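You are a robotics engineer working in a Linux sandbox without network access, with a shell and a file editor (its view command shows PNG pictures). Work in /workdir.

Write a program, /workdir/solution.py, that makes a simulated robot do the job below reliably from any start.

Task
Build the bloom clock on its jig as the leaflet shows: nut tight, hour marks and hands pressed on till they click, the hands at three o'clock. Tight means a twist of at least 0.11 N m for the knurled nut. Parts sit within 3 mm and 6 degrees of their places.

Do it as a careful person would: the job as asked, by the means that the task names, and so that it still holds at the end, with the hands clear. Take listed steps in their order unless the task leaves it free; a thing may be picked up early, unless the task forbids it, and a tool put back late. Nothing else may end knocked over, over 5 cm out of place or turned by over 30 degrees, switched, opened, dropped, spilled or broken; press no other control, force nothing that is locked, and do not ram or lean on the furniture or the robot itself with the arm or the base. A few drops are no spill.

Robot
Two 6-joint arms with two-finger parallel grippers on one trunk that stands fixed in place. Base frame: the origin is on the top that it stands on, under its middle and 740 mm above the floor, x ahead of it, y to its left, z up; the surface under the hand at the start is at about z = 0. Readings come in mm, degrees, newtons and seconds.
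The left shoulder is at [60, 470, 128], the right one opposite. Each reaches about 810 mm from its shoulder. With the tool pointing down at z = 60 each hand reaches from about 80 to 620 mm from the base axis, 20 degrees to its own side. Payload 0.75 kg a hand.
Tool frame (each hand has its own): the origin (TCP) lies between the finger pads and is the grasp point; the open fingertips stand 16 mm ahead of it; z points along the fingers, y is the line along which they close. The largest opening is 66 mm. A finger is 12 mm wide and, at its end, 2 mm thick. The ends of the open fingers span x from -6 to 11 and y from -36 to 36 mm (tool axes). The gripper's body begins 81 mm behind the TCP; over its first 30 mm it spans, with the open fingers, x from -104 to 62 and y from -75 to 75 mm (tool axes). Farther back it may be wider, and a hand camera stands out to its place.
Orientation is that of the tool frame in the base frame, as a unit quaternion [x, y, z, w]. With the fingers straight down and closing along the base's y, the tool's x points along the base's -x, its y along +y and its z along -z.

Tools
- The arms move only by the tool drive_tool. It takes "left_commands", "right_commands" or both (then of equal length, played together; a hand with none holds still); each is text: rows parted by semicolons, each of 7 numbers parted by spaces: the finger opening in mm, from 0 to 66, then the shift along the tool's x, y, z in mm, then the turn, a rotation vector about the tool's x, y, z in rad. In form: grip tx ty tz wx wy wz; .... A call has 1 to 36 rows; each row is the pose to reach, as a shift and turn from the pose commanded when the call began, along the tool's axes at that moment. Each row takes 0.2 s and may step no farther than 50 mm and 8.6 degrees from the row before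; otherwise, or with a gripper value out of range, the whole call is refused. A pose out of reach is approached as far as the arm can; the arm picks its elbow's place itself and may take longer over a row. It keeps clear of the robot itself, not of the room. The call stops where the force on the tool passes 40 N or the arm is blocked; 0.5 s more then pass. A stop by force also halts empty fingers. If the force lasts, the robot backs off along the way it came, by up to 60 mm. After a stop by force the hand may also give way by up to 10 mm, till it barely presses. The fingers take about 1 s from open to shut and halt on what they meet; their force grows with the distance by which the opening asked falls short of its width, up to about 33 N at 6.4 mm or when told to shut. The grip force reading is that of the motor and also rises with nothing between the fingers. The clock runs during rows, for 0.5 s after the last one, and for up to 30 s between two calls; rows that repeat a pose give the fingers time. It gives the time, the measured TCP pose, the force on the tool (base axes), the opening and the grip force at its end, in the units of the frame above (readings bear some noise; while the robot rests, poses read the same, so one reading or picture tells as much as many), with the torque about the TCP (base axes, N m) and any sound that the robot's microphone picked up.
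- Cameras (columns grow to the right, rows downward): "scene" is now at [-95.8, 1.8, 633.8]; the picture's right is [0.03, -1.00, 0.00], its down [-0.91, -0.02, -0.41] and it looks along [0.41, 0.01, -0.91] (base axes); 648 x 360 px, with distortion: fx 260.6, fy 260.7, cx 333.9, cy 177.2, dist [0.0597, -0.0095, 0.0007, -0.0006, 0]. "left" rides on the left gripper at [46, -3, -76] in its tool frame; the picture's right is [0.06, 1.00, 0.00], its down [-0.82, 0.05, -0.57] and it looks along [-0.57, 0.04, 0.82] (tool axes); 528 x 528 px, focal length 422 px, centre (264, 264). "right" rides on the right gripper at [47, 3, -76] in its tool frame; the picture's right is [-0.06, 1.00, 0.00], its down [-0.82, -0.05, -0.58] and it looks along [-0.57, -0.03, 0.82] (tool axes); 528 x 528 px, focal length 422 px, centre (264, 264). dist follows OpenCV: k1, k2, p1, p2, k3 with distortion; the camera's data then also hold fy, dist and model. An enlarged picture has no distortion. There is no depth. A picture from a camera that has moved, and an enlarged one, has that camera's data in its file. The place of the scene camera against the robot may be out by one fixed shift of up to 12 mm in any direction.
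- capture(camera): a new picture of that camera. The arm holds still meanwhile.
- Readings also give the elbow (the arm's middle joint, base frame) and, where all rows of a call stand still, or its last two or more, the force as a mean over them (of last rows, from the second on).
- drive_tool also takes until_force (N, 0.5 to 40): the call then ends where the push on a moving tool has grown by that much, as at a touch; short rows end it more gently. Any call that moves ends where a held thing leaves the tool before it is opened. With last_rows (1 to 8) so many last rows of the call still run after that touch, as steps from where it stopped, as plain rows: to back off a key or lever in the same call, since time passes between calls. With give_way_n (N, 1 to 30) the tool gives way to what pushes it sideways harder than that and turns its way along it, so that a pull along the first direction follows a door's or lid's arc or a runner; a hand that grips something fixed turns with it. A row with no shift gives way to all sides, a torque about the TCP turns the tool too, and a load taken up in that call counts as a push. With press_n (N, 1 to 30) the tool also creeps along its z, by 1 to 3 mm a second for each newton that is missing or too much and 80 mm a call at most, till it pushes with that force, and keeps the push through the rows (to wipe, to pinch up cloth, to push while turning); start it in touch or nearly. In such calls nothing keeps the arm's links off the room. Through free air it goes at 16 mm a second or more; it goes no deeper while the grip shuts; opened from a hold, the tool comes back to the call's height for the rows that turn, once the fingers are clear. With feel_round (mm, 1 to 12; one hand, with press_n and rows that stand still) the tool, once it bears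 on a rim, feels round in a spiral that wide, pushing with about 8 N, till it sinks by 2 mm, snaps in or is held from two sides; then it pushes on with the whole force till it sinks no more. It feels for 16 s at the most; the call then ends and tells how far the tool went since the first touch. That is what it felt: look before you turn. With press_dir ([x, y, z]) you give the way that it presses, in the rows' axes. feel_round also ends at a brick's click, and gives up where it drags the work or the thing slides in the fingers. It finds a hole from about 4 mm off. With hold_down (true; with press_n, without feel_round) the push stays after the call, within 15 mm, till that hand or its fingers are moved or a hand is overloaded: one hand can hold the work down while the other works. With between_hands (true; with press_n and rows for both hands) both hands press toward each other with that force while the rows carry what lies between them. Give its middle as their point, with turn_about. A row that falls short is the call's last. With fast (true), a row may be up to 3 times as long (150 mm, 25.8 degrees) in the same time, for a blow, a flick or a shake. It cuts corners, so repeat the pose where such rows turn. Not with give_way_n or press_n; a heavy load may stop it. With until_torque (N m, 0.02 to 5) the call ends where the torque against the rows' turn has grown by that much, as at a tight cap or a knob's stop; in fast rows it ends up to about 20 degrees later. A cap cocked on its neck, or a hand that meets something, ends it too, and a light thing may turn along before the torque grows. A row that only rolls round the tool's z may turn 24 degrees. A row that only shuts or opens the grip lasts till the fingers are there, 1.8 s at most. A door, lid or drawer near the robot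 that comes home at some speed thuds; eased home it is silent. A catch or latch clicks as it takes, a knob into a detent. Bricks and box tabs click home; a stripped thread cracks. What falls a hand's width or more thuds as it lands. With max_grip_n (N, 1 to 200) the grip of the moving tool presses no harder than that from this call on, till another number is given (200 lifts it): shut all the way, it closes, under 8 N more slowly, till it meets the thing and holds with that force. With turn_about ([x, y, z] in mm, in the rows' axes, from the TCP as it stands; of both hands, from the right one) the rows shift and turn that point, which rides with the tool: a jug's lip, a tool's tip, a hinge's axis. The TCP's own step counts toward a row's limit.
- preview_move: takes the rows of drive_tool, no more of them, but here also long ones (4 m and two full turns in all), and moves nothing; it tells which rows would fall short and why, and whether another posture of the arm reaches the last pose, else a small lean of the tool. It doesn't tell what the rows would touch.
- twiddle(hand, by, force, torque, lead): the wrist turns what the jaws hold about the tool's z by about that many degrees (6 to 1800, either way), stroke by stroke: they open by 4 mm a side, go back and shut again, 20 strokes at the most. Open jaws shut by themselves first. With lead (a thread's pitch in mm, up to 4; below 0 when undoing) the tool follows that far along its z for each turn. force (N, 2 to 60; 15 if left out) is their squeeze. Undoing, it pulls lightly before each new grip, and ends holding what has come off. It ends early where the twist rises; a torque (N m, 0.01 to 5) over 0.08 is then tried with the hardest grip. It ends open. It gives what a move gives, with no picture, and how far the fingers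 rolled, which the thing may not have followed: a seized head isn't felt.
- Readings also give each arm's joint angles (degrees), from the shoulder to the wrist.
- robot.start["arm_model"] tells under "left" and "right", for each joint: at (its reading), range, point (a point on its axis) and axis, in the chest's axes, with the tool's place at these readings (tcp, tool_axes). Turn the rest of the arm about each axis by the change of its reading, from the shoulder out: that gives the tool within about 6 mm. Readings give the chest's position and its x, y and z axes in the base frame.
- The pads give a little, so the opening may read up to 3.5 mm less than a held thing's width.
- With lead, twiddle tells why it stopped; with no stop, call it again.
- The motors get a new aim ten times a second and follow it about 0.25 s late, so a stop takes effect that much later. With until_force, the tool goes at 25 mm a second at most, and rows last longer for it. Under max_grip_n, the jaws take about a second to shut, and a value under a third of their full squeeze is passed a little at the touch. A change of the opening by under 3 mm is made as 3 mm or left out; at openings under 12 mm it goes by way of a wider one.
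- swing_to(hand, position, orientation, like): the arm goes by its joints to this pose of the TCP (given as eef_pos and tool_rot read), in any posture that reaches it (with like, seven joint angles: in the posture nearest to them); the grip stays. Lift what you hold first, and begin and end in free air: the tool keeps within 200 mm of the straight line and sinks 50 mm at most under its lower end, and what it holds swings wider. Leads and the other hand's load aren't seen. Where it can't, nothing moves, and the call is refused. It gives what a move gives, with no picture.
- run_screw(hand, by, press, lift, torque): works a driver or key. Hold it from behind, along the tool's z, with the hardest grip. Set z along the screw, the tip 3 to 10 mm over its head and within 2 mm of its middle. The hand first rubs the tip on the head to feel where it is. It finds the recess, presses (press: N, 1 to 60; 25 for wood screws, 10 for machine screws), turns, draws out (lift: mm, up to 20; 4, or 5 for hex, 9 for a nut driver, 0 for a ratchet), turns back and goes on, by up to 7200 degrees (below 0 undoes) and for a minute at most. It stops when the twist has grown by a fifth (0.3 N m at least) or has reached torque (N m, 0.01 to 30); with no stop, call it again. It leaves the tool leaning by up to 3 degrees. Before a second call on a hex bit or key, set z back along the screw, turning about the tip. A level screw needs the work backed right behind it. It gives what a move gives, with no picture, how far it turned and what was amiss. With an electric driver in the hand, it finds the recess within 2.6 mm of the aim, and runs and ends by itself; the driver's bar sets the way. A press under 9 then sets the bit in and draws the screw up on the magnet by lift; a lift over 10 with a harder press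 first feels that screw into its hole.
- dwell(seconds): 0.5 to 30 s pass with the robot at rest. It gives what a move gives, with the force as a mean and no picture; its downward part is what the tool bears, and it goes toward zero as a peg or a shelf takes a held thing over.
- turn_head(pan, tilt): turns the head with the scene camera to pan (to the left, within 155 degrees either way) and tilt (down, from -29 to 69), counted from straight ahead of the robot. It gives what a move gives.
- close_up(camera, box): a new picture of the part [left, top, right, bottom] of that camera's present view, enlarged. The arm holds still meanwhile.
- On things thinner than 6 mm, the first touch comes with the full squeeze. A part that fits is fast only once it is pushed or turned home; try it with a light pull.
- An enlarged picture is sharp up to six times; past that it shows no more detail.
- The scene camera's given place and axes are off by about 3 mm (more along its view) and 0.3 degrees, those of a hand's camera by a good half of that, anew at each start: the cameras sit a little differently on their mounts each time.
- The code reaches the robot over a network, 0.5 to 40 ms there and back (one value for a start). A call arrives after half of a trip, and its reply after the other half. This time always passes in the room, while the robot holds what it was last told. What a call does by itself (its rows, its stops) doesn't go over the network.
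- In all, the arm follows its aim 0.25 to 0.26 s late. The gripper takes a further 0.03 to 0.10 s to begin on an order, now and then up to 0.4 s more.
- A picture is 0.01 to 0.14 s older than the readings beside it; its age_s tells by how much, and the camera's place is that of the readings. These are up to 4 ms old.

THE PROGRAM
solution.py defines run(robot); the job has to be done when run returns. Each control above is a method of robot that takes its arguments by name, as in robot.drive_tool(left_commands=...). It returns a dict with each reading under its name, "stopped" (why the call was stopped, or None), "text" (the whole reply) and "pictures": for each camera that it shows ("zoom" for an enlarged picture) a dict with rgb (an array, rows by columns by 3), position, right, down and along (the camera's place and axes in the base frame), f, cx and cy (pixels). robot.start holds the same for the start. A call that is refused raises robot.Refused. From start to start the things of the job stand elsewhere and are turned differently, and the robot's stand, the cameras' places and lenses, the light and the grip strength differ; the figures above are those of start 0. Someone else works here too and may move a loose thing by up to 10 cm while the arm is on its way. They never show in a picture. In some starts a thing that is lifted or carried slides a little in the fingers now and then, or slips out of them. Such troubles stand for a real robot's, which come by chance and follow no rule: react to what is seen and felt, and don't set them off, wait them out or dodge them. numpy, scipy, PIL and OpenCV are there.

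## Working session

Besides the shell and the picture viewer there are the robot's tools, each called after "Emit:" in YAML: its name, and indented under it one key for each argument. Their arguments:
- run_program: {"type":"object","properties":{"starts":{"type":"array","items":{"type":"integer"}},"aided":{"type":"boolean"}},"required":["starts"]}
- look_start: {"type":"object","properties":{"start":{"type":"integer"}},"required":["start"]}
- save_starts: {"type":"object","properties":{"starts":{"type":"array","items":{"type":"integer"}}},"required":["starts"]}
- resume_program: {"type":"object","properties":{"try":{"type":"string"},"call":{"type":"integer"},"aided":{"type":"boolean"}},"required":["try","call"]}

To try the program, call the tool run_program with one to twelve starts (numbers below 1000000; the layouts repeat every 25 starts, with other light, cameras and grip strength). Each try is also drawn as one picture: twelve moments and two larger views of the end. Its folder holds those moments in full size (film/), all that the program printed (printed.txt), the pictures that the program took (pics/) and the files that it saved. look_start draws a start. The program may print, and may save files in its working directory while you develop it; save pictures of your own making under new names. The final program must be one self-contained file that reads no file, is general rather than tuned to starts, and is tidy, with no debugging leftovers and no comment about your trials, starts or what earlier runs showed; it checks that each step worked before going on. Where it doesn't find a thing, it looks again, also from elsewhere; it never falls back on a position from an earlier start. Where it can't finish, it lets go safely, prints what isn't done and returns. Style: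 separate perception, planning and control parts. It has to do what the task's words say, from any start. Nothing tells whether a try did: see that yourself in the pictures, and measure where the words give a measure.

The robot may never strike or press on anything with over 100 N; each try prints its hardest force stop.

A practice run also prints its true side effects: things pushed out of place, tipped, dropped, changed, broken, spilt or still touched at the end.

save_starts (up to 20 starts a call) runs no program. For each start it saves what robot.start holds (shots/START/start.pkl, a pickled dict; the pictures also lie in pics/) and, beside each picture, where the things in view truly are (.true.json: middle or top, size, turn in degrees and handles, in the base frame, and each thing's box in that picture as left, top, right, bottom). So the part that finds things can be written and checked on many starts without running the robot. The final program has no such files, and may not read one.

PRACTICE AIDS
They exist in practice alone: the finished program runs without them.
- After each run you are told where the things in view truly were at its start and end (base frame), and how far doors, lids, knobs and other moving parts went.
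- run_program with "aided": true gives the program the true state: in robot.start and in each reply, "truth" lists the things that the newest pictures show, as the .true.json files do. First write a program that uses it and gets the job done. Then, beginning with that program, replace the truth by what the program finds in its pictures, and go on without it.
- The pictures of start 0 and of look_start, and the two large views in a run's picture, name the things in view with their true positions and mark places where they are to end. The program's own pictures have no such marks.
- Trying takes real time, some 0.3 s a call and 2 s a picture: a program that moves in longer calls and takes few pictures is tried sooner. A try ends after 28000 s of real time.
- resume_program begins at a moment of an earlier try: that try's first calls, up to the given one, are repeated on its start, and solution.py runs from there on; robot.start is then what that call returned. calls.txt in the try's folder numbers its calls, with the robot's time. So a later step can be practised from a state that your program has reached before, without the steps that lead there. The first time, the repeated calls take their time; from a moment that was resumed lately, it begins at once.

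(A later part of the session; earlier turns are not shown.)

```bash
cd /workdir; cat src/a_head.py src/b_dims.py src/c_geometry.py
```

```text
"""Builds the bloom clock on its jig.

Lengths are in mm, angles in degrees, forces in N. Poses are 4 x 4 matrices in the base frame.
The parts of this file: dimensions, geometry, perception, calibration, planning, control, the job.
"""
from collections import namedtuple
from contextlib import suppress
from functools import lru_cache, partial
from itertools import product

import cv2
import numpy as np
from scipy.optimize import least_squares
from scipy.spatial.transform import Rotation

# ======================================================================================
# Dimensions of the robot and of the kit
# ======================================================================================

SHOULDER = {"left": np.array([60.0, 470.0, 128.0]), "right": np.array([60.0, -470.0, 128.0])}
JOINT_SENSE = {"left": np.array([-1, 1, 1, -1, 1, -1]), "right": np.ones(6)}
UPPER_ARM = np.array([59.55, 0.0, 300.0])
FOREARM = 300.0
WRIST_TO_TCP = 200.0
# The ranges in which the joints are used; the elbow and the wrist always stay bent.
JOINT_LOW = np.array([-120, -90, 56, -110, 20, -172])
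JOINT_HIGH = np.array([150, 66, 168, 110, 120, 172])
WIDE_OPEN = 66.0
CAMERA_PLACE = {"left": np.array([46.44, -2.77, -76.1]), "right": np.array([46.44, 2.77, -76.1])}
FINGERTIP_Z = 16.0
FINGERTIPS = np.array([3.45, 0.0, FINGERTIP_Z])
# Sections of a finger: height over its end, least and most x, inner and outer y beyond half the opening.
FINGER = np.array([[0, -1.6, 8.5, -0.2, 1.2], [70, -28, 27, 7, 30], [92, -20, 20, 7, 30]])
# The rest of a hand as boxes in its tool frame: rail, camera, bracket, wrist.
HAND_BOXES = [((-42, -78, -105), (30, 78, -74)), ((20, -14, -102), (62, 14, -74)),
              ((-106, -31, -148), (-30, 31, -92)), ((-45, -33, -235), (35, 33, -100))]
LINK_RADIUS = 40.0

# The part of the table on which the kit may lie.
BENCH_LOW, BENCH_HIGH = np.array([-10.0, -610.0]), np.array([680.0, 330.0])
LEAFLET_HALF_WIDTH, LEAFLET_HEIGHT, LEAFLET_LEAN = 215.0, 270.0, 33.0
BOARD_HALF, BOARD_TOP = (57.0, 92.5), 12.0
BOARD_POST = np.array([0.0, -74.5, 0.0])

# The jig's frame lies on the table under its middle, with x toward twelve o'clock.
JIG_RADIUS, JIG_TOP = 97.0, 12.0
JIG_SCREWS = np.array([[0, 62.4, 13.0], [0, -62.4, 13.0]])
POST_CIRCLE, POST_RADIUS, POST_TOP = 84.0, 5.0, 58.5
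NEST_OUTER, NEST_INNER, NEST_FLOOR, NEST_TOP = 34.0, 28.8, 41.0, 48.5

FACE_RADIUS = 90.0
FACE_THICKNESS = 6.0
FACE_REST_TOP = 45.0
# The face's frame lies in its painted side, with x toward twelve o'clock.
HOUR_HOLES = np.array([[74 * np.cos(hour * np.pi / 6), -74 * np.sin(hour * np.pi / 6), 0] for hour in range(12)])
RING_RADII = {"large mark": (4.4, 6.0), "small mark": (2.9, 4.5)}
HOUR_SIZE = ["small mark" if hour % 3 else "large mark" for hour in range(12)]

# How pink the painting is near the rim, every half hour from twelve on, as on the leaflet.
PINKNESS = np.array([0, 0, 1, 1, 1, 1, 1, 8, 3, 3, 7, 9, 7, 0, 1, 0, 2, 4, 6, 3, 0, 1, 0, 0])

# A part's frame lies in the middle of its foot, with z up its axis; a clock hand points along x.
Part = namedtuple("Part", "kind frame")
# The round pieces of each part, as (radius, height) of their edges from the foot up.
PIECES = {
    "small mark": [[(1.7, 0), (2.7, 1), (2.7, 5)], [(6.5, 5), (6.5, 12.8), (5.3, 14)]],
    "large mark": [[(3.2, 0), (4.2, 1), (4.2, 5)], [(9.5, 5), (9.5, 12.8), (8.3, 14)]],
    "washer": [[(13, 0), (13, 3)]],
    "nut": [[(11, 0), (11, 9)]],
    "hour hand": [[(7, 0), (7, 7.7), (6.7, 8)]],
    "minute hand": [[(7, 0), (7, 7.7), (6.7, 8)]],
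    "movement": [[(4, 16), (4, 32.7), (3, 34.7)], [(2.5, 34.7), (2.5, 42.6), (1.9, 43.3)], [(1.5, 43.3), (1.5, 49.3), (0.9, 50)]],
}
BORE = {"washer": 4.45, "nut": 4.4, "hour hand": 2.75, "minute hand": 1.7}
BLADE_LENGTH = {"hour hand": 48.0, "minute hand": 68.0}
BLADE_HALF_WIDTH = {"hour hand": 5.5, "minute hand": 4.25}
MARKS = ("small mark", "large mark")
ROUND = (*MARKS, "washer", "nut")
# Where a part is gripped: its width there, the height of that piece's middle, how far down the fingertips
# may reach, and the squeeze.
Grip = namedtuple("Grip", "width middle lowest squeeze")
GRIPS = {"small mark": Grip(13, 9.5, 6.8, 200), "large mark": Grip(19, 9.5, 6.8, 200), "washer": Grip(26, 1.5, -1.0, 6),
         "nut": Grip(22, 4.5, 2.2, 200), "hour hand": Grip(14, 4, 2.6, 200), "minute hand": Grip(14, 4, 2.6, 200),
         "movement": Grip(8, 25, 20, 200)}
CASE_HALF, CASE_TOP = 28.0, 16.0
MARK_PIN = 5.0
# How far over its seat a part first comes level with what it goes into or onto.
THREADING = {"small mark": 5.0, "large mark": 5.0, "movement": 7.5, "washer": 34.0, "nut": 25.0, "hour hand": 15.0, "minute hand": 7.0}
WASHER_REST = 21.0



# ======================================================================================
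# Geometry and arm kinematics
# ======================================================================================

UP = np.array([0.0, 0.0, 1.0])
TOOL_DOWN = np.diag([-1.0, 1.0, -1.0])


class Trouble(Exception):
    """A step did not work out."""


def rot_x(degrees):
    c, s = np.cos(np.radians(degrees)), np.sin(np.radians(degrees))
    return np.array([[1, 0, 0], [0, c, -s], [0, s, c]])


def rot_y(degrees):
    c, s = np.cos(np.radians(degrees)), np.sin(np.radians(degrees))
    return np.array([[c, 0, s], [0, 1, 0], [-s, 0, c]])


def rot_z(degrees):
    c, s = np.cos(np.radians(degrees)), np.sin(np.radians(degrees))
    return np.array([[c, -s, 0], [s, c, 0], [0, 0, 1]])


def pose(position=(0, 0, 0), rotation=None):
    matrix = np.eye(4)
    matrix[:3, 3] = position
    if rotation is not None:
        matrix[:3, :3] = rotation
    return matrix


def inverse(frame):
    return pose(-frame[:3, 3] @ frame[:3, :3], frame[:3, :3].T)


def apply(frame, points):
    return np.asarray(points, float) @ frame[:3, :3].T + frame[:3, 3]


def shifted(frame, shift):
    return pose(frame[:3, 3] + shift, frame[:3, :3])


def nudge(vector):
    """The pose given by three shifts and a rotation vector in degrees."""
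    return pose(vector[:3], cv2.Rodrigues(np.radians(np.asarray(vector[3:], float)))[0])


def turn_vector(rotation):
    return np.degrees(Rotation.from_matrix(rotation).as_rotvec())


def unit(vector):
    return vector / np.maximum(np.linalg.norm(vector, axis=-1, keepdims=True), 1e-9)


def wrap(degrees, period=360.0):
    return (degrees + period / 2) % period - period / 2


def heading(vector):
    return np.degrees(np.arctan2(vector[1], vector[0]))


def angle_between(a, b):
    return np.degrees(np.arccos(np.clip(unit(np.asarray(a, float)) @ unit(np.asarray(b, float)), -1, 1)))


def swing_onto(a, b):
    """The least rotation that takes direction a to direction b."""
    return nudge(np.r_[0, 0, 0, unit(np.cross(a, b)) * angle_between(a, b)])[:3, :3]


def flat_distance(a, b):
    return float(np.hypot(a[0] - b[0], a[1] - b[1]))


def circle(radius, height=0.0, count=48):
    angles = np.arange(count) * 2 * np.pi / count
    return np.c_[radius * np.cos(angles), radius * np.sin(angles), np.full(count, height)]


def box_corners(low, high):
    return np.array(list(product(*zip(low, high))), float)


def middle_of(part):
    return apply(part.frame, GRIPS[part.kind].middle * UP)


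def blend(start, end, share):
    """The pose that lies this share of the straight way from start to end."""
    turn = turn_vector(start[:3, :3].T @ end[:3, :3])
    return shifted(start @ nudge(np.r_[0, 0, 0, turn * share]), (end[:3, 3] - start[:3, 3]) * share)


def arm_chain(base, joints):
    """Elbow, wrist and tool pose for six joint angles; an arm's base is the fixed frame at its shoulder."""
    waist = base[:3, :3] @ rot_z(joints[0])
    elbow = base[:3, 3] + waist @ rot_y(joints[1]) @ UPPER_ARM
    forearm = waist @ rot_y(joints[1] + joints[2])
    wrist = elbow + FOREARM * forearm[:, 2]
    tool = forearm @ rot_z(joints[3]) @ rot_y(joints[4]) @ rot_z(joints[5])
    return elbow, wrist, pose(wrist + WRIST_TO_TCP * tool[:, 2], tool)


def tool_pose(base, joints):
    return arm_chain(base, joints)[2]


def joints_for(base, tool):
    """The joint angles, elbow up and wrist bent down, that reach a tool pose; None if it is too far away."""
    tool = inverse(base) @ tool
    wrist = tool[:3, 3] - WRIST_TO_TCP * tool[:3, 2]
    upper, span = np.linalg.norm(UPPER_ARM), np.linalg.norm(wrist)
    if not abs(upper - FOREARM) < span < upper + FOREARM:
        return None
    crank = np.degrees(np.arctan2(UPPER_ARM[0], UPPER_ARM[2]))
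    at_shoulder = np.degrees(np.arccos((upper ** 2 + span ** 2 - FOREARM ** 2) / (2 * upper * span)))
    at_elbow = np.degrees(np.arccos((upper ** 2 + FOREARM ** 2 - span ** 2) / (2 * upper * FOREARM)))
    arm = [heading(wrist), angle_between(wrist, UP) - at_shoulder - crank, 180 - at_elbow + crank]
    hand = (rot_z(arm[0]) @ rot_y(arm[1] + arm[2])).T @ tool[:3, :3]
    return np.array(arm + [heading(hand[:, 2]), angle_between(hand[:, 2], UP), heading([-hand[2, 0], hand[2, 1]])])


def joint_axes(base, joints):
    """A point on each joint's axis, and each axis."""
    elbow, wrist, tool = arm_chain(base, joints)
    waist = base[:3, :3] @ rot_z(joints[0])
    forearm = waist @ rot_y(joints[1] + joints[2]) @ rot_z(joints[3])
    points = np.array([base[:3, 3], base[:3, 3], elbow, wrist, wrist, wrist])
    return points, np.array([waist[:, 2], waist[:, 1], waist[:, 1], forearm[:, 2], forearm[:, 1], tool[:3, 2]])


def joint_torques(base, joints, point, force):
    """What a force at a point of the hand does to each joint, in N m."""
    points, axes = joint_axes(base, joints)
    return (np.cross(point - points, force) * axes).sum(1) / 1000


def levers(base, joints):
    """How far, in metres, the weight of the forearm and hand lies from each joint, as that joint feels it."""
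    elbow, wrist, tool = arm_chain(base, joints)
    at_hand = joint_torques(base, joints, wrist + 100 * tool[:3, 2], -UP)
    return at_hand + joint_torques(base, joints, (elbow + wrist) / 2, -UP) * [0, 1, 1, 0, 0, 0]


def tool_turn(yaw, pitch=0.0):
    """Fingers down, the camera looking toward a heading; a pitch over 0 raises the camera's side."""
    return rot_z(yaw) @ TOOL_DOWN @ rot_y(pitch)
```

```bash
cd /workdir; cat src/d_view.py src/d_zedges.py src/e_face.py
```

```text
# ======================================================================================
# Perception: pictures
# ======================================================================================

def stated_frame(picture):
    """The camera pose that comes with a picture."""
    axes = np.c_[picture["right"], picture["down"], picture["along"]]
    return pose(picture["position"], Rotation.from_matrix(axes).as_matrix())


class View:
    """A picture together with the pose of its camera."""

    def __init__(self, picture, frame):
        self.rgb = np.asarray(picture["rgb"], np.float32)
        self.size = np.array(self.rgb.shape[1::-1])
        self.focal = np.array([picture["f"], picture.get("fy", picture["f"])], float)
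        self.centre = np.array([picture["cx"], picture["cy"]], float)
        self.lens = picture.get("dist")
        self.stated = stated_frame(picture)
        self.frame = frame
        self.covers = []
        self.channels = {}

    @property
    def eye(self):
        return self.frame[:3, 3]

    def depth(self, points):
        return (np.asarray(points, float) - self.eye) @ self.frame[:3, 2]

    def scale(self, point):
        """Pixels per mm at a point."""
        return self.focal[0] / max(self.depth(point), 1.0)

    def project(self, points):
        local = (np.asarray(points, float) - self.eye) @ self.frame[:3, :3]
        flat = local[..., :2] / np.maximum(local[..., 2:], 1.0)
        if self.lens is not None:
            square = np.minimum((flat ** 2).sum(-1, keepdims=True), 4.0)
            flat = flat * (1 + self.lens[0] * square + self.lens[1] * square ** 2)
        return flat * self.focal + self.centre

    def shows(self, pixels, margin=0.0):
        return np.all((pixels > margin) & (pixels < self.size - margin), axis=-1)

    def hidden(self, points, covers=None):
        """Which points lie within the outline of a convex body: by default of a finger or what else is in the way."""
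        pixels, result = self.project(points), np.zeros(len(points), bool)
        for corners in self.covers if covers is None else covers:
            hull = cv2.convexHull(self.project(corners).astype(np.float32))[:, 0]
            sides = np.roll(hull, -1, 0) - hull
            result |= np.all(((pixels[:, None] - hull) * sides[:, ::-1] * [-1, 1]).sum(2) > 0, axis=1)
        return result

    def ray(self, pixels):
        flat = (np.asarray(pixels, float) - self.centre) / self.focal
        return unit(np.concatenate([flat, np.ones_like(flat[..., :1])], -1)) @ self.frame[:3, :3].T

    def on_plane(self, pixels, height):
        ray = self.ray(pixels)
        return self.eye + ray * (height - self.eye[2]) / ray[..., 2:]

    def sample(self, image, pixels, border=cv2.BORDER_REPLICATE):
        """Values of an image at a two-dimensional array of pixels."""
        pixels = np.clip(pixels - 0.5, -1e4, 1e4).astype(np.float32)
        return cv2.remap(image, pixels[..., 0], pixels[..., 1], cv2.INTER_LINEAR, borderMode=border)

    def flatten(self, image, frame, half, per_mm):
        """An image as it lies in the xy plane of a frame: rows along x, columns along y."""
        steps = np.arange(-round(half * per_mm), round(half * per_mm) + 1) / per_mm
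        x, y = np.meshgrid(steps, steps, indexing="ij")
        shrink = self.scale(frame[:3, 3]) / per_mm
        if shrink > 1.5:
            image = cv2.GaussianBlur(image, (0, 0), 0.4 * shrink)
        return self.sample(image, self.project(apply(frame, np.stack([x, y, 0 * x], -1))), cv2.BORDER_CONSTANT)

    def channel(self, *weights):
        """A weighted sum of red, green and blue."""
        if weights not in self.channels:
            self.channels[weights] = self.rgb @ np.array(weights, np.float32)
        return self.channels[weights]


def finger_covers(opening, margin=0.5):
    """The corners of both fingers in the tool frame, a little enlarged."""
    corners = np.concatenate([box_corners((least - margin, inner - margin, FINGERTIP_Z - height + margin),
                                          (most + margin, outer + margin, FINGERTIP_Z - height + margin))
                              for height, least, most, inner, outer in FINGER[:2]]) + [0, opening / 2, 0]
    return [corners, corners * [1, -1, 1]]


def peak(scores):
    """Where an array is highest, counted from its middle to a part of a cell, and how high."""
    row, column = np.unravel_index(np.argmax(scores), scores.shape)
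    place = np.array([row, column], float)
    for axis, line, index in ((0, scores[:, column], row), (1, scores[row], column)):
        if 0 < index < len(line) - 1:
            before, at, after = line[index - 1:index + 2]
            place[axis] += 0.5 * (before - after) / min(before - 2 * at + after, -1e-9)
    return place - (np.array(scores.shape) - 1) / 2, float(scores[row, column])


def brightness(view):
    return view.channel(0.33, 0.34, 0.33)


def darkness(view):
    return view.channel(-0.33, -0.34, -0.33)


def woodness(view):
    return view.channel(1, 0, -1.1)


def goldness(view):
    return view.channel(0, 1, -1.55)


def redness(view):
    return view.channel(1, -1.6, 0)


def tealness(view):
    return view.channel(-1.3, 0.7, 0.3)


def yellow_share(view):
    """Near 0 on the table, about 0.5 on wood and over 0.7 on gold."""
    return 1 - (view.rgb[..., 2] + 2) / (view.rgb[..., 0] + 2)


def table_colour(rgb):
    """The colour of what is grey in a picture that is mostly table."""
    pixels = np.asarray(rgb, np.float32)[::4, ::4].reshape(-1, 3)
    pixels = pixels[pixels.min(1) > 0.6 * np.percentile(pixels[pixels > 0], 70)]
    return np.median(pixels[pixels.min(1) > 0.72 * pixels.max(1)], 0)


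def ring_kernel(inner, outer, surround, per_mm):
    """Responds to a ring that is brighter than the band round it."""
    steps = np.arange(-int((outer + surround + 1) * per_mm), int((outer + surround + 1) * per_mm) + 1) / per_mm
    radius = np.hypot(*np.meshgrid(steps, steps))

    def band(low, high):
        weight = np.clip((radius - low) * per_mm + 0.5, 0, 1) * np.clip((high - radius) * per_mm + 0.5, 0, 1)
        return weight / weight.sum()

    return (band(inner, outer) - band(outer, outer + surround)).astype(np.float32)


def box_kernel(half, surround, turn, per_mm, front_only=False):
    """Responds to a turned rectangle that is brighter than the band round it, or than that before and beside it."""
    reach = int((np.hypot(*half) + 1.5 * surround) * per_mm)
    x, y = np.meshgrid(*[np.arange(-reach, reach + 1) / per_mm] * 2, indexing="ij")
    along, across, _ = np.moveaxis(np.stack([x, y, 0 * x], -1) @ rot_z(turn), -1, 0)
    outside = np.maximum(np.abs(along) - half[0], np.abs(across) - half[1])
    inner, outer = (np.clip((edge - outside) * per_mm + 0.5, 0, 1) for edge in (0, surround))
    band = (outer - inner) * ((along < half[0]) | (not front_only))
    return (inner / inner.sum() - band / band.sum()).astype(np.float32)


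def overhead(views, low, high, per_mm):
    """Joins pictures from one place into one that looks straight down on the table, whose grey is made 100."""
    eye, size = views[0].eye, ((np.asarray(high) - low) * per_mm).astype(int)
    picture = {"position": eye, "right": [0, -1, 0], "down": [-1, 0, 0], "along": -UP, "f": per_mm * eye[2],
               "cx": (high[1] - eye[1]) * per_mm, "cy": (high[0] - eye[0]) * per_mm, "rgb": np.zeros((*size, 3))}
    joined = View(picture, stated_frame(picture))

    def to_pixels(view):
        lens = [[view.focal[0], 0, view.centre[0] - 0.5], [0, view.focal[1], view.centre[1] - 0.5], [0, 0, 1]]
        return lens @ view.frame[:3, :3].T

    for view in views:
        warp, shape = to_pixels(joined) @ np.linalg.inv(to_pixels(view)), tuple(size[::-1].tolist())
        inside = cv2.warpPerspective(np.pad(np.ones(view.size[::-1] - 8, np.uint8), 4), warp, shape, flags=cv2.INTER_NEAREST)
        joined.rgb[inside > 0] = cv2.warpPerspective(view.rgb, warp, shape)[inside > 0]
    joined.rgb *= 100 / table_colour(joined.rgb)
    return joined


# ======================================================================================
# Perception: fitting outlines to edges
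# ======================================================================================
# An outline is a function of a view and a frame. It lists pairs of an image and of the edges to be seen in it.
# An edge is a point and a direction in that frame. A one-channel image is brighter on an edge's left.

LEAST_STEP = 4.0


def polygon_edges(corners, step, closed=True):
    """Edges at even steps along a polygon."""
    corners = np.asarray(corners, float)
    if closed:
        corners = np.r_[corners, corners[:1]]
    sides = np.diff(corners, axis=0)
    lengths = np.linalg.norm(sides, axis=1)
    ends, count = np.cumsum(lengths), max(3, int(lengths.sum() / step))
    places = (np.arange(count) + 0.5) * ends[-1] / count
    side = np.searchsorted(ends, places)
    return np.stack([corners[side + 1] - unit(sides[side]) * (ends[side] - places)[:, None], unit(sides[side])], 1)


def circle_edges(radius, height, count=32, hole=False):
    return np.stack([circle(radius, height, count), circle(1.0, 0.0, count) @ rot_z(90 if hole else -90)], 1)


def silhouette_edges(view, frame, corners, step, behind=()):
    """The edges that bound a convex body in a picture, but for those within the outline of other bodies."""
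    pixels = view.project(apply(frame, corners)).astype(np.float32)
    edges = polygon_edges(corners[cv2.convexHull(pixels, clockwise=True, returnPoints=False).ravel()], step)
    return clear_of(view, frame, edges, behind)


def clear_of(view, frame, edges, bodies):
    return edges[~view.hidden(apply(frame, edges[:, 0]), [apply(frame, body) for body in bodies])]


def edges_in_sight(view, frame, edges):
    """Those edges that can be seen, with their pixels and their normals in the picture."""
    points = apply(frame, edges[:, 0])
    pixels = view.project(points)
    along = unit(view.project(points + 0.01 * edges[:, 1] @ frame[:3, :3].T) - pixels)
    shown = view.shows(pixels, 3) & ~view.hidden(points)
    return edges[shown], pixels[shown], (along[:, ::-1] * [-1, 1])[shown]


def step_across(before, after):
    return np.linalg.norm(before - after, axis=2) if before.ndim == 3 else before - after


def search_outline(view, outline, frame, reach, grain=0.6):
    """Shifts a frame across the line of sight to where most of its outline meets a step; gives it and that share."""
    scale, steps = view.scale(frame[:3, 3]), np.arange(-int(reach / grain), int(reach / grain) + 1) * grain
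    shifts = np.stack(np.meshgrid(steps, steps, indexing="ij"), -1).reshape(-1, 1, 2) * scale
    heights = []
    for image, edges in outline(view, frame):
        _, pixels, normals = edges_in_sight(view, frame, edges)
        if len(pixels):
            heights.append(step_across(*(view.sample(image, pixels + shifts + side * grain * scale * normals) for side in (-1, 1))))
    if not heights:
        return frame, 0.0
    place, share = peak(np.tanh(np.concatenate(heights, 1) / 16).mean(1).reshape(len(steps), -1))
    pixel = view.project(frame[:3, 3]) + place * grain * scale
    return pose(view.eye + view.ray(pixel) * np.linalg.norm(frame[:3, 3] - view.eye), frame[:3, :3]), share


def sharpest_steps(view, image, pixels, normals, span):
    """Looks across edges, this many pixels either way, for the sharpest step: gives its pixel and its height."""
    steps = np.arange(-14, 15) * span / 12
    lines = pixels[:, None] + steps[:, None] * normals[:, None]
    along = (normals[:, ::-1] * [1, -1])[:, None]
    profiles = np.mean([view.sample(image, lines + aside * along) for aside in (-2, -1, 0, 1, 2)], 0)
    falls = step_across(profiles[:, :-3] + profiles[:, 1:-2], profiles[:, 2:-1] + profiles[:, 3:])
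    middles = (steps[:-3] + steps[3:]) / 2
    best = 1 + np.argmax((falls * (1 - 0.4 * (middles / span) ** 2))[:, 1:-1], axis=1)
    before, at, after = (falls[np.arange(len(best)), best + side] for side in (-1, 0, 1))
    fine = np.clip(0.5 * (before - after) / np.minimum(before - 2 * at + after, -1e-9), -1, 1)
    return pixels + (middles[best] + fine * span / 12)[:, None] * normals, at


def fit_outline(views, outline, frame, spreads, reaches=(1.2, 0.6, 0.3), expected=None):
    """Moves a thing's frame till its outline lies on the edges in the pictures.

    The spreads tell how far each shift and turn, along the thing's own axes, may be from what is expected.
    Gives the frame and the share of the outline in sight that was met.
    """
    free, spreads = np.flatnonzero(spreads), np.asarray(spreads, float)
    expected = frame if expected is None else expected
    offset = inverse(expected) @ frame
    change = np.r_[offset[:3, 3], turn_vector(offset[:3, :3])] * (spreads > 0)
    for reach in reaches:
        seen, in_sight = [], 0
        for view in views:
            scale = view.scale(frame[:3, 3])
            for image, edges in outline(view, frame):
                edges, pixels, normals = edges_in_sight(view, frame, edges)
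                if len(edges):
                    found, heights = sharpest_steps(view, image, pixels, normals, max(reach * scale, 3.0))
                    clear = heights > LEAST_STEP
                    seen.append((view, edges[clear, 0], found[clear], normals[clear] / max(reach * scale / 5, 0.5)))
                    in_sight += len(edges)
        if sum(len(points) for _, points, _, _ in seen) < 10:
            return frame, 0.0

        def misses(values):
            change[free] = values
            moved = expected @ nudge(change)
            across = np.concatenate([((view.project(apply(moved, points)) - found) * weights).sum(1)
                                     for view, points, found, weights in seen])
            return np.r_[np.sign(across) * np.sqrt(np.log1p(across ** 2)), 1.5 * values / spreads[free]]

        fit = least_squares(misses, change[free], method="lm", max_nfev=12 * (len(free) + 1))
        change[free] = fit.x
        frame = expected @ nudge(change)
    return frame, float((np.abs(fit.fun[:-len(free)]) < 1.3).sum() / in_sight)

# ======================================================================================
# Perception: the painted face
# ======================================================================================

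def ring_image(view):
    return view.channel(0, 1.25, -1)


def search_face(view, guess, reach, variants):
    """Tries variants of a guessed pose, each shifted within reach; gives that at which most hour rings show."""
    per_mm, margin = 1.5, int(reach * 1.5)
    flat = view.flatten(ring_image(view), guess, reach + 100, per_mm)
    answers = {}
    for size, radii in RING_RADII.items():
        answer = np.clip(cv2.filter2D(flat, -1, ring_kernel(*radii, 1.3, per_mm)), -5, 20)
        answers[size] = cv2.GaussianBlur(cv2.dilate(answer, np.ones((3, 3))), (0, 0), 1.0)
    eye, best = apply(inverse(guess), view.eye), (-np.inf,)
    for variant in variants:
        rays = apply(inverse(guess) @ variant, HOUR_HOLES) - eye
        cells = np.round(per_mm * np.clip(eye - rays * eye[2] / rays[:, 2:], -99, 99)[:, :2]).astype(int) + len(flat) // 2
        total = sum(answers[size][row - margin:row + margin + 1, column - margin:column + margin + 1]
                    for size, (row, column) in zip(HOUR_SIZE, cells))
        place, score = peak(total)
        if score > best[0]:
            best = (score, shifted(variant, guess[:3, :2] @ place / per_mm))
    return best[1]


def face_variants(view, guess, turns, tilts=(0,), scales=(1,)):
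    """A guessed pose turned about its axis, tilted toward the camera, and moved along the line of sight."""
    sight = guess[:3, 3] - view.eye
    across = unit(np.cross(sight, UP))
    return [pose(view.eye + scale * sight, nudge(np.r_[0, 0, 0, tilt * across])[:3, :3] @ guess[:3, :3] @ rot_z(turn))
            for turn in turns for tilt in tilts for scale in scales]


def find_rings(view, face, hours, reach):
    """Pixels and strengths of the hour rings, each within reach of where the face's pose puts it."""
    image, pixels, strengths = ring_image(view), [], []
    per_mm = 4.0
    if view.scale(face[:3, 3]) > 1.5 * per_mm:
        per_mm = view.scale(face[:3, 3]) / 1.4
    for hour in hours:
        kernel = ring_kernel(*RING_RADII[HOUR_SIZE[hour]], 1.3, per_mm)
        hole = face @ pose(HOUR_HOLES[hour])
        patch = view.flatten(image, hole, len(kernel) // 2 / per_mm + reach, per_mm)
        place, strength = peak(cv2.matchTemplate(patch, kernel, cv2.TM_CCORR))
        pixels.append(view.project(apply(hole, [*place / per_mm, 0])))
        strengths.append(strength if view.shows(pixels[-1], 7 * view.scale(hole[:3, 3])) else 0.0)
    return np.array(pixels), np.array(strengths)


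def fit_face(view, face, least=6, reaches=(5, 2, 1)):
    """The face's pose from its hour rings, given a guess within a few mm; None if too few show."""
    hours = np.arange(12)
    for reach in reaches:
        pixels, strengths = find_rings(view, face, hours, reach)
        clear = strengths > max(10.0, 0.55 * np.sort(strengths)[-4])
        if clear.sum() < least:
            return None
        scale = view.scale(face[:3, 3])

        def misses(change):
            return (view.project(apply(face @ nudge(change), HOUR_HOLES[clear])) - pixels[clear]).ravel() / scale

        fit = least_squares(misses, np.zeros(6), loss="cauchy", f_scale=0.08 * reach ** 1.5)
        face = face @ nudge(fit.x)
    return face if (np.hypot(*fit.fun.reshape(-1, 2).T) < 0.3).sum() >= least else None


def face_upright(view, face):
    """Turns the face's frame by quarters till its x points to twelve, by the pink in the painting."""
    angles = -3.0 * (np.arange(120) - 2)
    points = np.array([[rot_z(angle)[:, 0] * radius for angle in angles] for radius in (62, 65, 83, 86)])
    pink = view.sample(view.channel(1, 0, -1), view.project(apply(face, points))).mean(0).reshape(24, 5).mean(1)
    likeness = [np.corrcoef(np.roll(pink, -6 * quarter), PINKNESS)[0, 1] for quarter in range(4)]
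    return face @ pose(rotation=rot_z(-90 * int(np.argmax(likeness)))) if max(likeness) > 0.5 else None


def spot_face(view, around, reach):
    """The middle of the face's ring of purple paint, to about a centimetre."""
    middle, per_mm = pose(around), 0.5
    red, green, blue = np.moveaxis(view.flatten(view.rgb, middle, reach + FACE_RADIUS, per_mm), -1, 0)
    paint = ((red > 1.3 * green + 3) & (blue > 1.15 * green + 2)).astype(np.float32)
    place, score = peak(cv2.filter2D(paint, -1, ring_kernel(55, FACE_RADIUS, 15, per_mm)))
    return apply(middle, [*place / per_mm, 0]) if score > 0.2 else None
```

```bash
cd /workdir; cat src/f_survey.py src/g_close.py src/j_calibration.py
```

```text
# ======================================================================================
# Perception: finding things roughly, in an overhead picture in which the table's grey is 100
# ======================================================================================

BENCH_MIDDLE, BENCH_REACH = (BENCH_LOW + BENCH_HIGH) / 2, (BENCH_HIGH - BENCH_LOW).max() / 2


def best_match(view, image, height, kernels, per_mm, middle=BENCH_MIDDLE, reach=BENCH_REACH):
    """The level frame at which one of these kernels, listed by their turn, fits an image best, and how well."""
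    rim = max(len(kernel) for kernel in kernels.values()) // 2
    flat = view.flatten(image.astype(np.float32), pose([*middle[:2], height]), reach + rim / per_mm, per_mm)
    matches = {turn: peak(cv2.matchTemplate(flat, kernel, cv2.TM_CCORR)) for turn, kernel in kernels.items()}
    turn = max(matches, key=lambda turn: matches[turn][1])
    return pose([*middle[:2] + matches[turn][0] / per_mm, 0], rot_z(turn)), matches[turn][1]


def patches(view, mask, least, most):
    """The pixels of each patch in a mask whose area on the table lies between these, in square mm."""
    count, labels, stats, _ = cv2.connectedComponentsWithStats(mask.astype(np.uint8))
    for label in range(1, count):
        left, top, width, height, size = stats[label]
        if least < size / view.scale(view.on_plane([left, top], 0)) ** 2 < most:
            yield np.argwhere(labels[top:top + height, left:left + width] == label)[:, ::-1] + [left + 0.5, top + 0.5]


def values_at(image, pixels):
    return image[pixels[:, 1].astype(int), pixels[:, 0].astype(int)]


def tidied(mask, gaps, specks=1):
    """A mask with its narrow gaps filled and its narrow specks taken away; both widths are in pixels."""
    closed = cv2.morphologyEx(mask.astype(np.uint8), cv2.MORPH_CLOSE, cv2.getStructuringElement(cv2.MORPH_ELLIPSE, (gaps, gaps)))
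    return cv2.morphologyEx(closed, cv2.MORPH_OPEN, cv2.getStructuringElement(cv2.MORPH_ELLIPSE, (specks, specks)))


def wood_mask(view):
    return (yellow_share(view) > 0.25) & (view.rgb[..., 1] > 0.6 * view.rgb[..., 0])


def gold_mask(view):
    red, green, _ = np.moveaxis(view.rgb, -1, 0)
    share = yellow_share(view)
    return ((share > 0.61) | (share > 0.3) & (red > 190)) & (green > 0.5 * red)


def find_leaflet(view):
    """The frame in the middle of the leaflet's foot, with x pointing behind it, by its white margin."""
    kernels = {turn: box_kernel((5, LEAFLET_HALF_WIDTH), 12, turn, 0.4, front_only=True) for turn in range(-24, 25)}
    frame, score = best_match(view, np.clip(view.rgb.min(2) - 95, 0, 30), 0, kernels, 0.4)
    return frame @ pose([-10, 0, 0]) if score > 8 else None


def find_jig(view):
    """The jig's frame, by its round base and its two screws."""
    wood = wood_mask(view)
    frame, score = best_match(view, wood, JIG_TOP, {0: ring_kernel(0, JIG_RADIUS, 12, 0.5)}, 0.5)
    matches = [best_match(view, ~wood, screw[2], {0: ring_kernel(0, 4, 4, 2)}, 2, screw, 18) for screw in apply(frame, JIG_SCREWS)]
    left, right = (screw[:3, 3] for screw, _ in matches)
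    if min(score, *(strength for _, strength in matches)) < 0.4 or abs(flat_distance(left, right) - 2 * JIG_SCREWS[0, 1]) > 6:
        return None
    return pose((left + right) / 2, rot_z(heading(left - right) - 90))


def find_board(view, jig):
    """The frame of the board on which some of the parts are laid out."""
    wood = (yellow_share(view) > 0.25).astype(np.float32)
    cv2.fillConvexPoly(wood, view.project(apply(jig, circle(JIG_RADIUS + 3, JIG_TOP))).astype(np.int32), 0)
    kernels = {turn: box_kernel(np.add(BOARD_HALF, 3), 10, turn, 0.3) for turn in range(-42, 43, 3)}
    frame, score = best_match(view, wood, BOARD_TOP / 2, kernels, 0.3)
    if score < 0.55:
        return None
    corners = box_corners((-BOARD_HALF[0], -BOARD_HALF[1], 0), (*BOARD_HALF, BOARD_TOP))
    image = 100 * yellow_share(view).clip(0, 0.42)
    return fit_outline([view], lambda view, frame: [(image, silhouette_edges(view, frame, corners, 6))],
                       frame, (5, 5, 0, 0, 0, 3), (8, 4, 2))[0]


def find_movement(view, bench):
    """Gold with a dark square case round it."""
    dark = (brightness(view) < 62) & (view.rgb.min(2) > 0.65 * view.rgb.max(2))
    gold = tidied(gold_mask(view), 5)
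    kernels = {turn: box_kernel((CASE_HALF + 2, CASE_HALF + 2), 10, turn, 0.5) for turn in range(-45, 45, 5)}
    cases = []
    for pixels in patches(view, gold, 25, 400):
        foot = bench.foot_under(view, pixels.mean(0), 25)
        if view.flatten(dark.astype(np.float32), pose(foot + CASE_TOP * UP), 20, 0.5).mean() > 0.55:
            cases.append((*best_match(view, dark | gold, foot[2] + CASE_TOP / 2, kernels, 0.5, foot, 14), foot[2]))
    return [Part("movement", shifted(frame, height * UP)) for frame, score, height in cases if score > 0.4][:1]


def find_marks(view, bench):
    """Gold patches, the largest first, each taken to stand upright."""
    sized = []
    for pixels in patches(view, tidied(gold_mask(view), 5, 7), 75, 900):
        foot = bench.foot_under(view, pixels.mean(0), 9)
        if bench.on_board(foot, 8):
            foot = view.on_plane(pixels.mean(0), BOARD_TOP - MARK_PIN + 9) - 9 * UP
        slant = flat_distance(foot, view.eye) / view.eye[2]
        sized.append((len(pixels) / view.scale(foot) ** 2 / (195 + 130 * slant), foot))
    return [Part("large mark" if size > 1 else "small mark", pose(foot)) for size, foot in sorted(sized, key=lambda item: -item[0])]


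def find_washer(view, bench):
    washers = []
    for pixels in patches(view, (redness(view) > 20) & (yellow_share(view) > 0.62), 250, 900):
        foot = view.on_plane(pixels.mean(0), WASHER_REST + 1.5) - 1.5 * UP
        if bench.board is None or flat_distance(foot, apply(bench.board, BOARD_POST)) > 12:
            foot = bench.foot_under(view, pixels.mean(0), 1.5)
        washers.append(Part("washer", pose(foot)))
    return washers


def find_hands(view, bench):
    """Teal patches: the hub is where one is thickest, the tip lies farthest from it."""
    mask, hands = (tealness(view) > 22) & (view.rgb[..., 0] < 0.5 * view.rgb[..., 1]), []
    thickness = cv2.distanceTransform(tidied(mask, 13), cv2.DIST_L2, 5)
    for pixels in patches(view, mask, 220, 1100):
        depth = values_at(thickness, pixels)
        hub = bench.foot_under(view, pixels[depth > 0.8 * depth.max()].mean(0), 4)
        reaches = view.on_plane(pixels, hub[2] + 1) - hub
        tip = reaches[np.argmax(np.linalg.norm(reaches, axis=1))]
        kind = min(BLADE_LENGTH, key=lambda kind: abs(BLADE_LENGTH[kind] - 2 - np.linalg.norm(tip)))
        hands.append(Part(kind, pose(hub, rot_z(heading(tip)))))
    return hands


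def find_nut(view, bench):
    """Dark bores with an even grey ring round them, the clearest first."""
    per_mm, light = view.scale(np.zeros(3)), brightness(view)
    grey = (view.rgb.min(2) > 0.75 * view.rgb.max(2)) & (light > 62)
    ring, bore = (np.maximum(ring_kernel(*radii, 1, per_mm), 0) for radii in ((5.5, 9.5), (0, 3.4)))
    shade = cv2.filter2D(light, -1, bore) / (cv2.filter2D(light, -1, ring) + 1)
    likely = (shade < 0.5) & (cv2.filter2D(grey.astype(np.float32), -1, ring) > 0.9)
    spots = sorted(patches(view, likely, 0, 60), key=lambda pixels: values_at(shade, pixels).min())
    return [Part("nut", pose(bench.foot_under(view, pixels.mean(0), 9))) for pixels in spots]


def find_parts(view, bench):
    """All that looks like a part of the kit and lies where one can."""
    cases = find_movement(view, bench)
    others = [part for find in (find_marks, find_washer, find_hands, find_nut) for part in find(view, bench)
              if not any(flat_distance(part.frame[:3, 3], case.frame[:3, 3]) < 1.2 * CASE_HALF for case in cases)]
    return [part for part in cases + others if bench.may_lie_at(part.frame[:3, 3])]


# ======================================================================================
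# Perception: measuring things closely, with a hand's camera
# ======================================================================================

def turned_body(piece):
    return np.concatenate([circle(radius, height, 40) for radius, height in piece])


def case_body():
    return np.concatenate([box_corners(np.subtract(inset, (CASE_HALF, CASE_HALF, 0)), np.subtract((CASE_HALF, CASE_HALF, CASE_TOP), inset))
                           for inset in ((0, 1.5, 1.5), (1.5, 0, 1.5), (1.5, 1.5, 0), (0.44, 0.44, 1.5), (0.44, 1.5, 0.44), (1.5, 0.44, 0.44))])


def blade_body(kind):
    length, width = BLADE_LENGTH[kind], BLADE_HALF_WIDTH[kind]
    corners = [(0, 2.6), (0.72 * length, width), (length, 0)]
    return np.array([(x, side * y, z) for x, y in corners for side in (-1, 1) for z in (0, 0.9)])


def bodies_of(kind):
    """The corners of each convex body of a part."""
    extra = [case_body()] if kind == "movement" else [blade_body(kind)] if kind in BLADE_LENGTH else []
    return [turned_body(piece) for piece in PIECES[kind]] + extra


def faces_camera(view, frame, height):
    """Whether a camera looks onto the plane at this height in a frame from above, and not at a graze."""
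    return unit(apply(inverse(frame), view.eye) - height * UP)[2] > 0.25


def mark_outline(kind, view, frame):
    pin, head = (turned_body(piece) for piece in PIECES[kind])
    (end, foot), (radius, top) = PIECES[kind][0][0], PIECES[kind][1][-1]
    parts = [(goldness(view), silhouette_edges(view, frame, body, 1.0, [other])) for body, other in ((pin, head), (head, pin))]
    if faces_camera(view, frame, top):
        parts.append((view.rgb, circle_edges(radius, top, 24)))
    elif apply(inverse(frame), view.eye)[2] < foot:
        parts.append((view.rgb, np.r_[circle_edges(end, foot, 10), silhouette_edges(view, frame, pin, 1.5)]))
    return parts


def washer_outline(kind, view, frame):
    return [(redness(view), silhouette_edges(view, frame, turned_body(PIECES[kind][0]), 1.2))]


def nut_outline(kind, view, frame):
    top = PIECES[kind][0][-1][1]
    return [(brightness(view), circle_edges(BORE[kind], top, 40, hole=True)), (view.rgb, circle_edges(10.7, top, 24))]


def hand_outline(kind, view, frame):
    hub, blade, top = turned_body(PIECES[kind][0]), blade_body(kind), PIECES[kind][0][-1][1]
    return [(tealness(view), silhouette_edges(view, frame, hub, 0.8, [blade])),
            (tealness(view), silhouette_edges(view, frame, blade, 2.5, [hub])),
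            (view.rgb, circle_edges(BORE[kind], top, 20))]


def shaft_outline(view, frame, lowest=0):
    """The movement's pin, its white sleeve and its threaded bush, from one of them upward."""
    bodies = [turned_body(piece) for piece in PIECES["movement"]]
    images = goldness(view), view.channel(-0.6, 0, 1.3), goldness(view)
    return [(images[index], silhouette_edges(view, frame, bodies[index], 0.8, bodies[index + 1:])) for index in range(lowest, 3)]


def movement_outline(kind, view, frame):
    shaft = [turned_body(piece) for piece in PIECES[kind]]
    return [(darkness(view), silhouette_edges(view, frame, case_body(), 2.5, shaft))] + shaft_outline(view, frame)


OUTLINES = {"small mark": mark_outline, "large mark": mark_outline, "washer": washer_outline, "nut": nut_outline,
            "hour hand": hand_outline, "minute hand": hand_outline, "movement": movement_outline}


def outline_of(kind):
    return partial(OUTLINES[kind], kind)


def finger_outline(opening, view, frame):
    corners = np.array([[-4.2, 0.6, 8], [-1.6, -0.13, 16], [9.0, -0.13, 16], [10.2, 7.3, 6]]) + [0, opening / 2, 0]
    return [(darkness(view), polygon_edges(chain, 0.8, closed=False)) for chain in (corners[::-1], corners * [1, -1, 1])]


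def resting(kind, middle, floor, turn):
    """A part that rests on a top with this turn, with its middle over a place."""
    frame = pose(middle, turn) @ pose(-GRIPS[kind].middle * UP)
    lowest = min(apply(frame, turned_body(piece))[:, 2].min() for piece in PIECES[kind])
    return Part(kind, shifted(frame, (floor - lowest) * UP))


def ways_to_lie(part):
    """How a part that was found roughly may truly lie."""
    kind, frame = part
    if kind in MARKS:
        middle = middle_of(part)
        floor = min(apply(frame, turned_body(piece))[:, 2].min() for piece in PIECES[kind])
        turns = [np.eye(3), rot_y(180)] + [rot_z(way) @ rot_y(tilt) for tilt in (44, 90) for way in range(0, 360, 15)]
        return [resting(size, middle, floor, turn) for size in MARKS for turn in turns]
    turns = np.arange(-9, 9.1, 1.5) if kind == "movement" or kind in BLADE_LENGTH else [0]
    return [Part(size, frame @ pose(rotation=rot_z(turn))) for size in (BLADE_LENGTH if kind in BLADE_LENGTH else [kind]) for turn in turns]


def measure_part(view, guesses, reach, spread, tilt=0.0):
    """The best of some guesses, fitted to a picture; None if none of them fits.

    The part is sought within reach across the line of sight; its distance is known to within the spread,
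    and its axis to within the tilt.
    """
    found = [(*search_outline(view, outline_of(kind), frame, reach), kind) for kind, frame in guesses]
    found.sort(key=lambda item: -item[1])
    fits = []
    for frame, share, kind in found[:4]:
        if share > max(0.3, 0.8 * found[0][1]):
            lean = max(tilt, 5.0 if abs(frame[2, 2]) < 0.9 and len(guesses) > 1 else 0.0)
            spin = 3.0 if kind == "movement" or kind in BLADE_LENGTH else 0.0
            fits.append((*fit_outline([view], outline_of(kind), frame, (spread, spread, spread, lean, lean, spin)), kind))
    frame, share, kind = max(fits, key=lambda item: item[1], default=(None, 0.0, None))
    measure_part.log = [(round(f[1], 2), f[2][:2], round(angle_between(f[0][:3, 2], UP))) for f in fits], round(found[0][1], 2)
    return Part(kind, frame) if share > 0.6 else None


# ======================================================================================
# Calibration: where the arms and the cameras truly are
# ======================================================================================

Sighting = namedtuple("Sighting", "camera stated seen place")


class Calibration:
    """The errors of the joints' readings, the arms' bases and the cameras, fitted to sightings of the face and of the fingertips."""

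    # How large the errors may be: of each arm's joints, of its base, of its camera, and of the scene camera.
    SPREADS = np.array([[2.5] * 6] * 2 + [[3.5, 3.5, 1.5, 0.35, 0.35, 0.05]] * 2 + [[1.2, 1.2, 2, 0.25, 0.25, 0.25]] * 2
                       + [[8, 8, 8, 0.3, 0.3, 0.3]])

    def __init__(self, mount_turns):
        self.stated_mounts = {side: pose(CAMERA_PLACE[side], mount_turns[side]) for side in SHOULDER}
        self.errors = np.zeros_like(self.SPREADS)
        self.offsets, self.bases, self.mounts = self.meaning(self.errors)
        self.fingertips = {}
        self.faces = []
        self.sightings = []

    def meaning(self, errors):
        """Each arm's true joint angles less its read ones, its base, and each camera's pose in its tool's or stated frame."""
        bases = {side: pose(SHOULDER[side]) @ nudge(error) for side, error in zip(SHOULDER, errors[2:])}
        mounts = {side: self.stated_mounts[side] @ nudge(error) for side, error in zip(SHOULDER, errors[4:])}
        return dict(zip(SHOULDER, errors)), bases, {**mounts, "scene": nudge(errors[6])}

    def add_face(self, face):
        """Starts a new place at which the face lies still."""
        self.faces.append(face)

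    def add_sighting(self, camera, stated, seen):
        """The face's pose as a camera sees it; `stated` is the scene camera's stated pose, or an arm's read joints."""
        self.sightings.append(Sighting(camera, stated, seen, len(self.faces) - 1))

    def add_fingertips(self, side, seen):
        """The point between the fingertips as that hand's camera sees it."""
        self.fingertips[side] = seen

    def solve(self):
        """Fits everything anew; gives each sighting's miss in units of its expected scatter."""
        def unpack(values):
            errors, changes = np.split(values.reshape(-1, 6), [len(self.errors)])
            return errors, [face @ nudge(change) for face, change in zip(self.faces, changes)]

        def misses(values):
            errors, faces = unpack(values)
            offsets, bases, mounts = self.meaning(errors)
            result = []
            for camera, stated, seen, place in self.sightings:
                carrier = stated if camera == "scene" else tool_pose(bases[camera], stated + offsets[camera])
                expected = inverse(carrier @ mounts[camera]) @ faces[place]
                turn = np.degrees(cv2.Rodrigues(expected[:3, :3] @ seen[:3, :3].T)[0].ravel())
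                miss = np.r_[(expected[:3, 3] - seen[:3, 3]) / (0.1 + 0.0006 * seen[2, 3]), turn / 0.08]
                result.append(miss / (1 + (miss @ miss / 40) ** 2) ** 0.125)
            result += [(apply(mounts[side], seen) - FINGERTIPS) / 0.2 for side, seen in self.fingertips.items()]
            result += [face[:2, 2] / 0.002 for face in faces]
            result.append([(faces[0][2, 3] - FACE_REST_TOP - FACE_THICKNESS) / 0.2])
            return np.concatenate(result + [(errors / self.SPREADS).ravel()])

        start = np.r_[self.errors.ravel(), np.zeros(6 * len(self.faces))]
        fit = least_squares(misses, start, method="lm", max_nfev=5 * (len(start) + 1))
        self.errors, self.faces = unpack(fit.x)
        self.offsets, self.bases, self.mounts = self.meaning(self.errors)
        return np.sqrt((fit.fun[:6 * len(self.sightings)].reshape(-1, 6) ** 2).mean(1))
```

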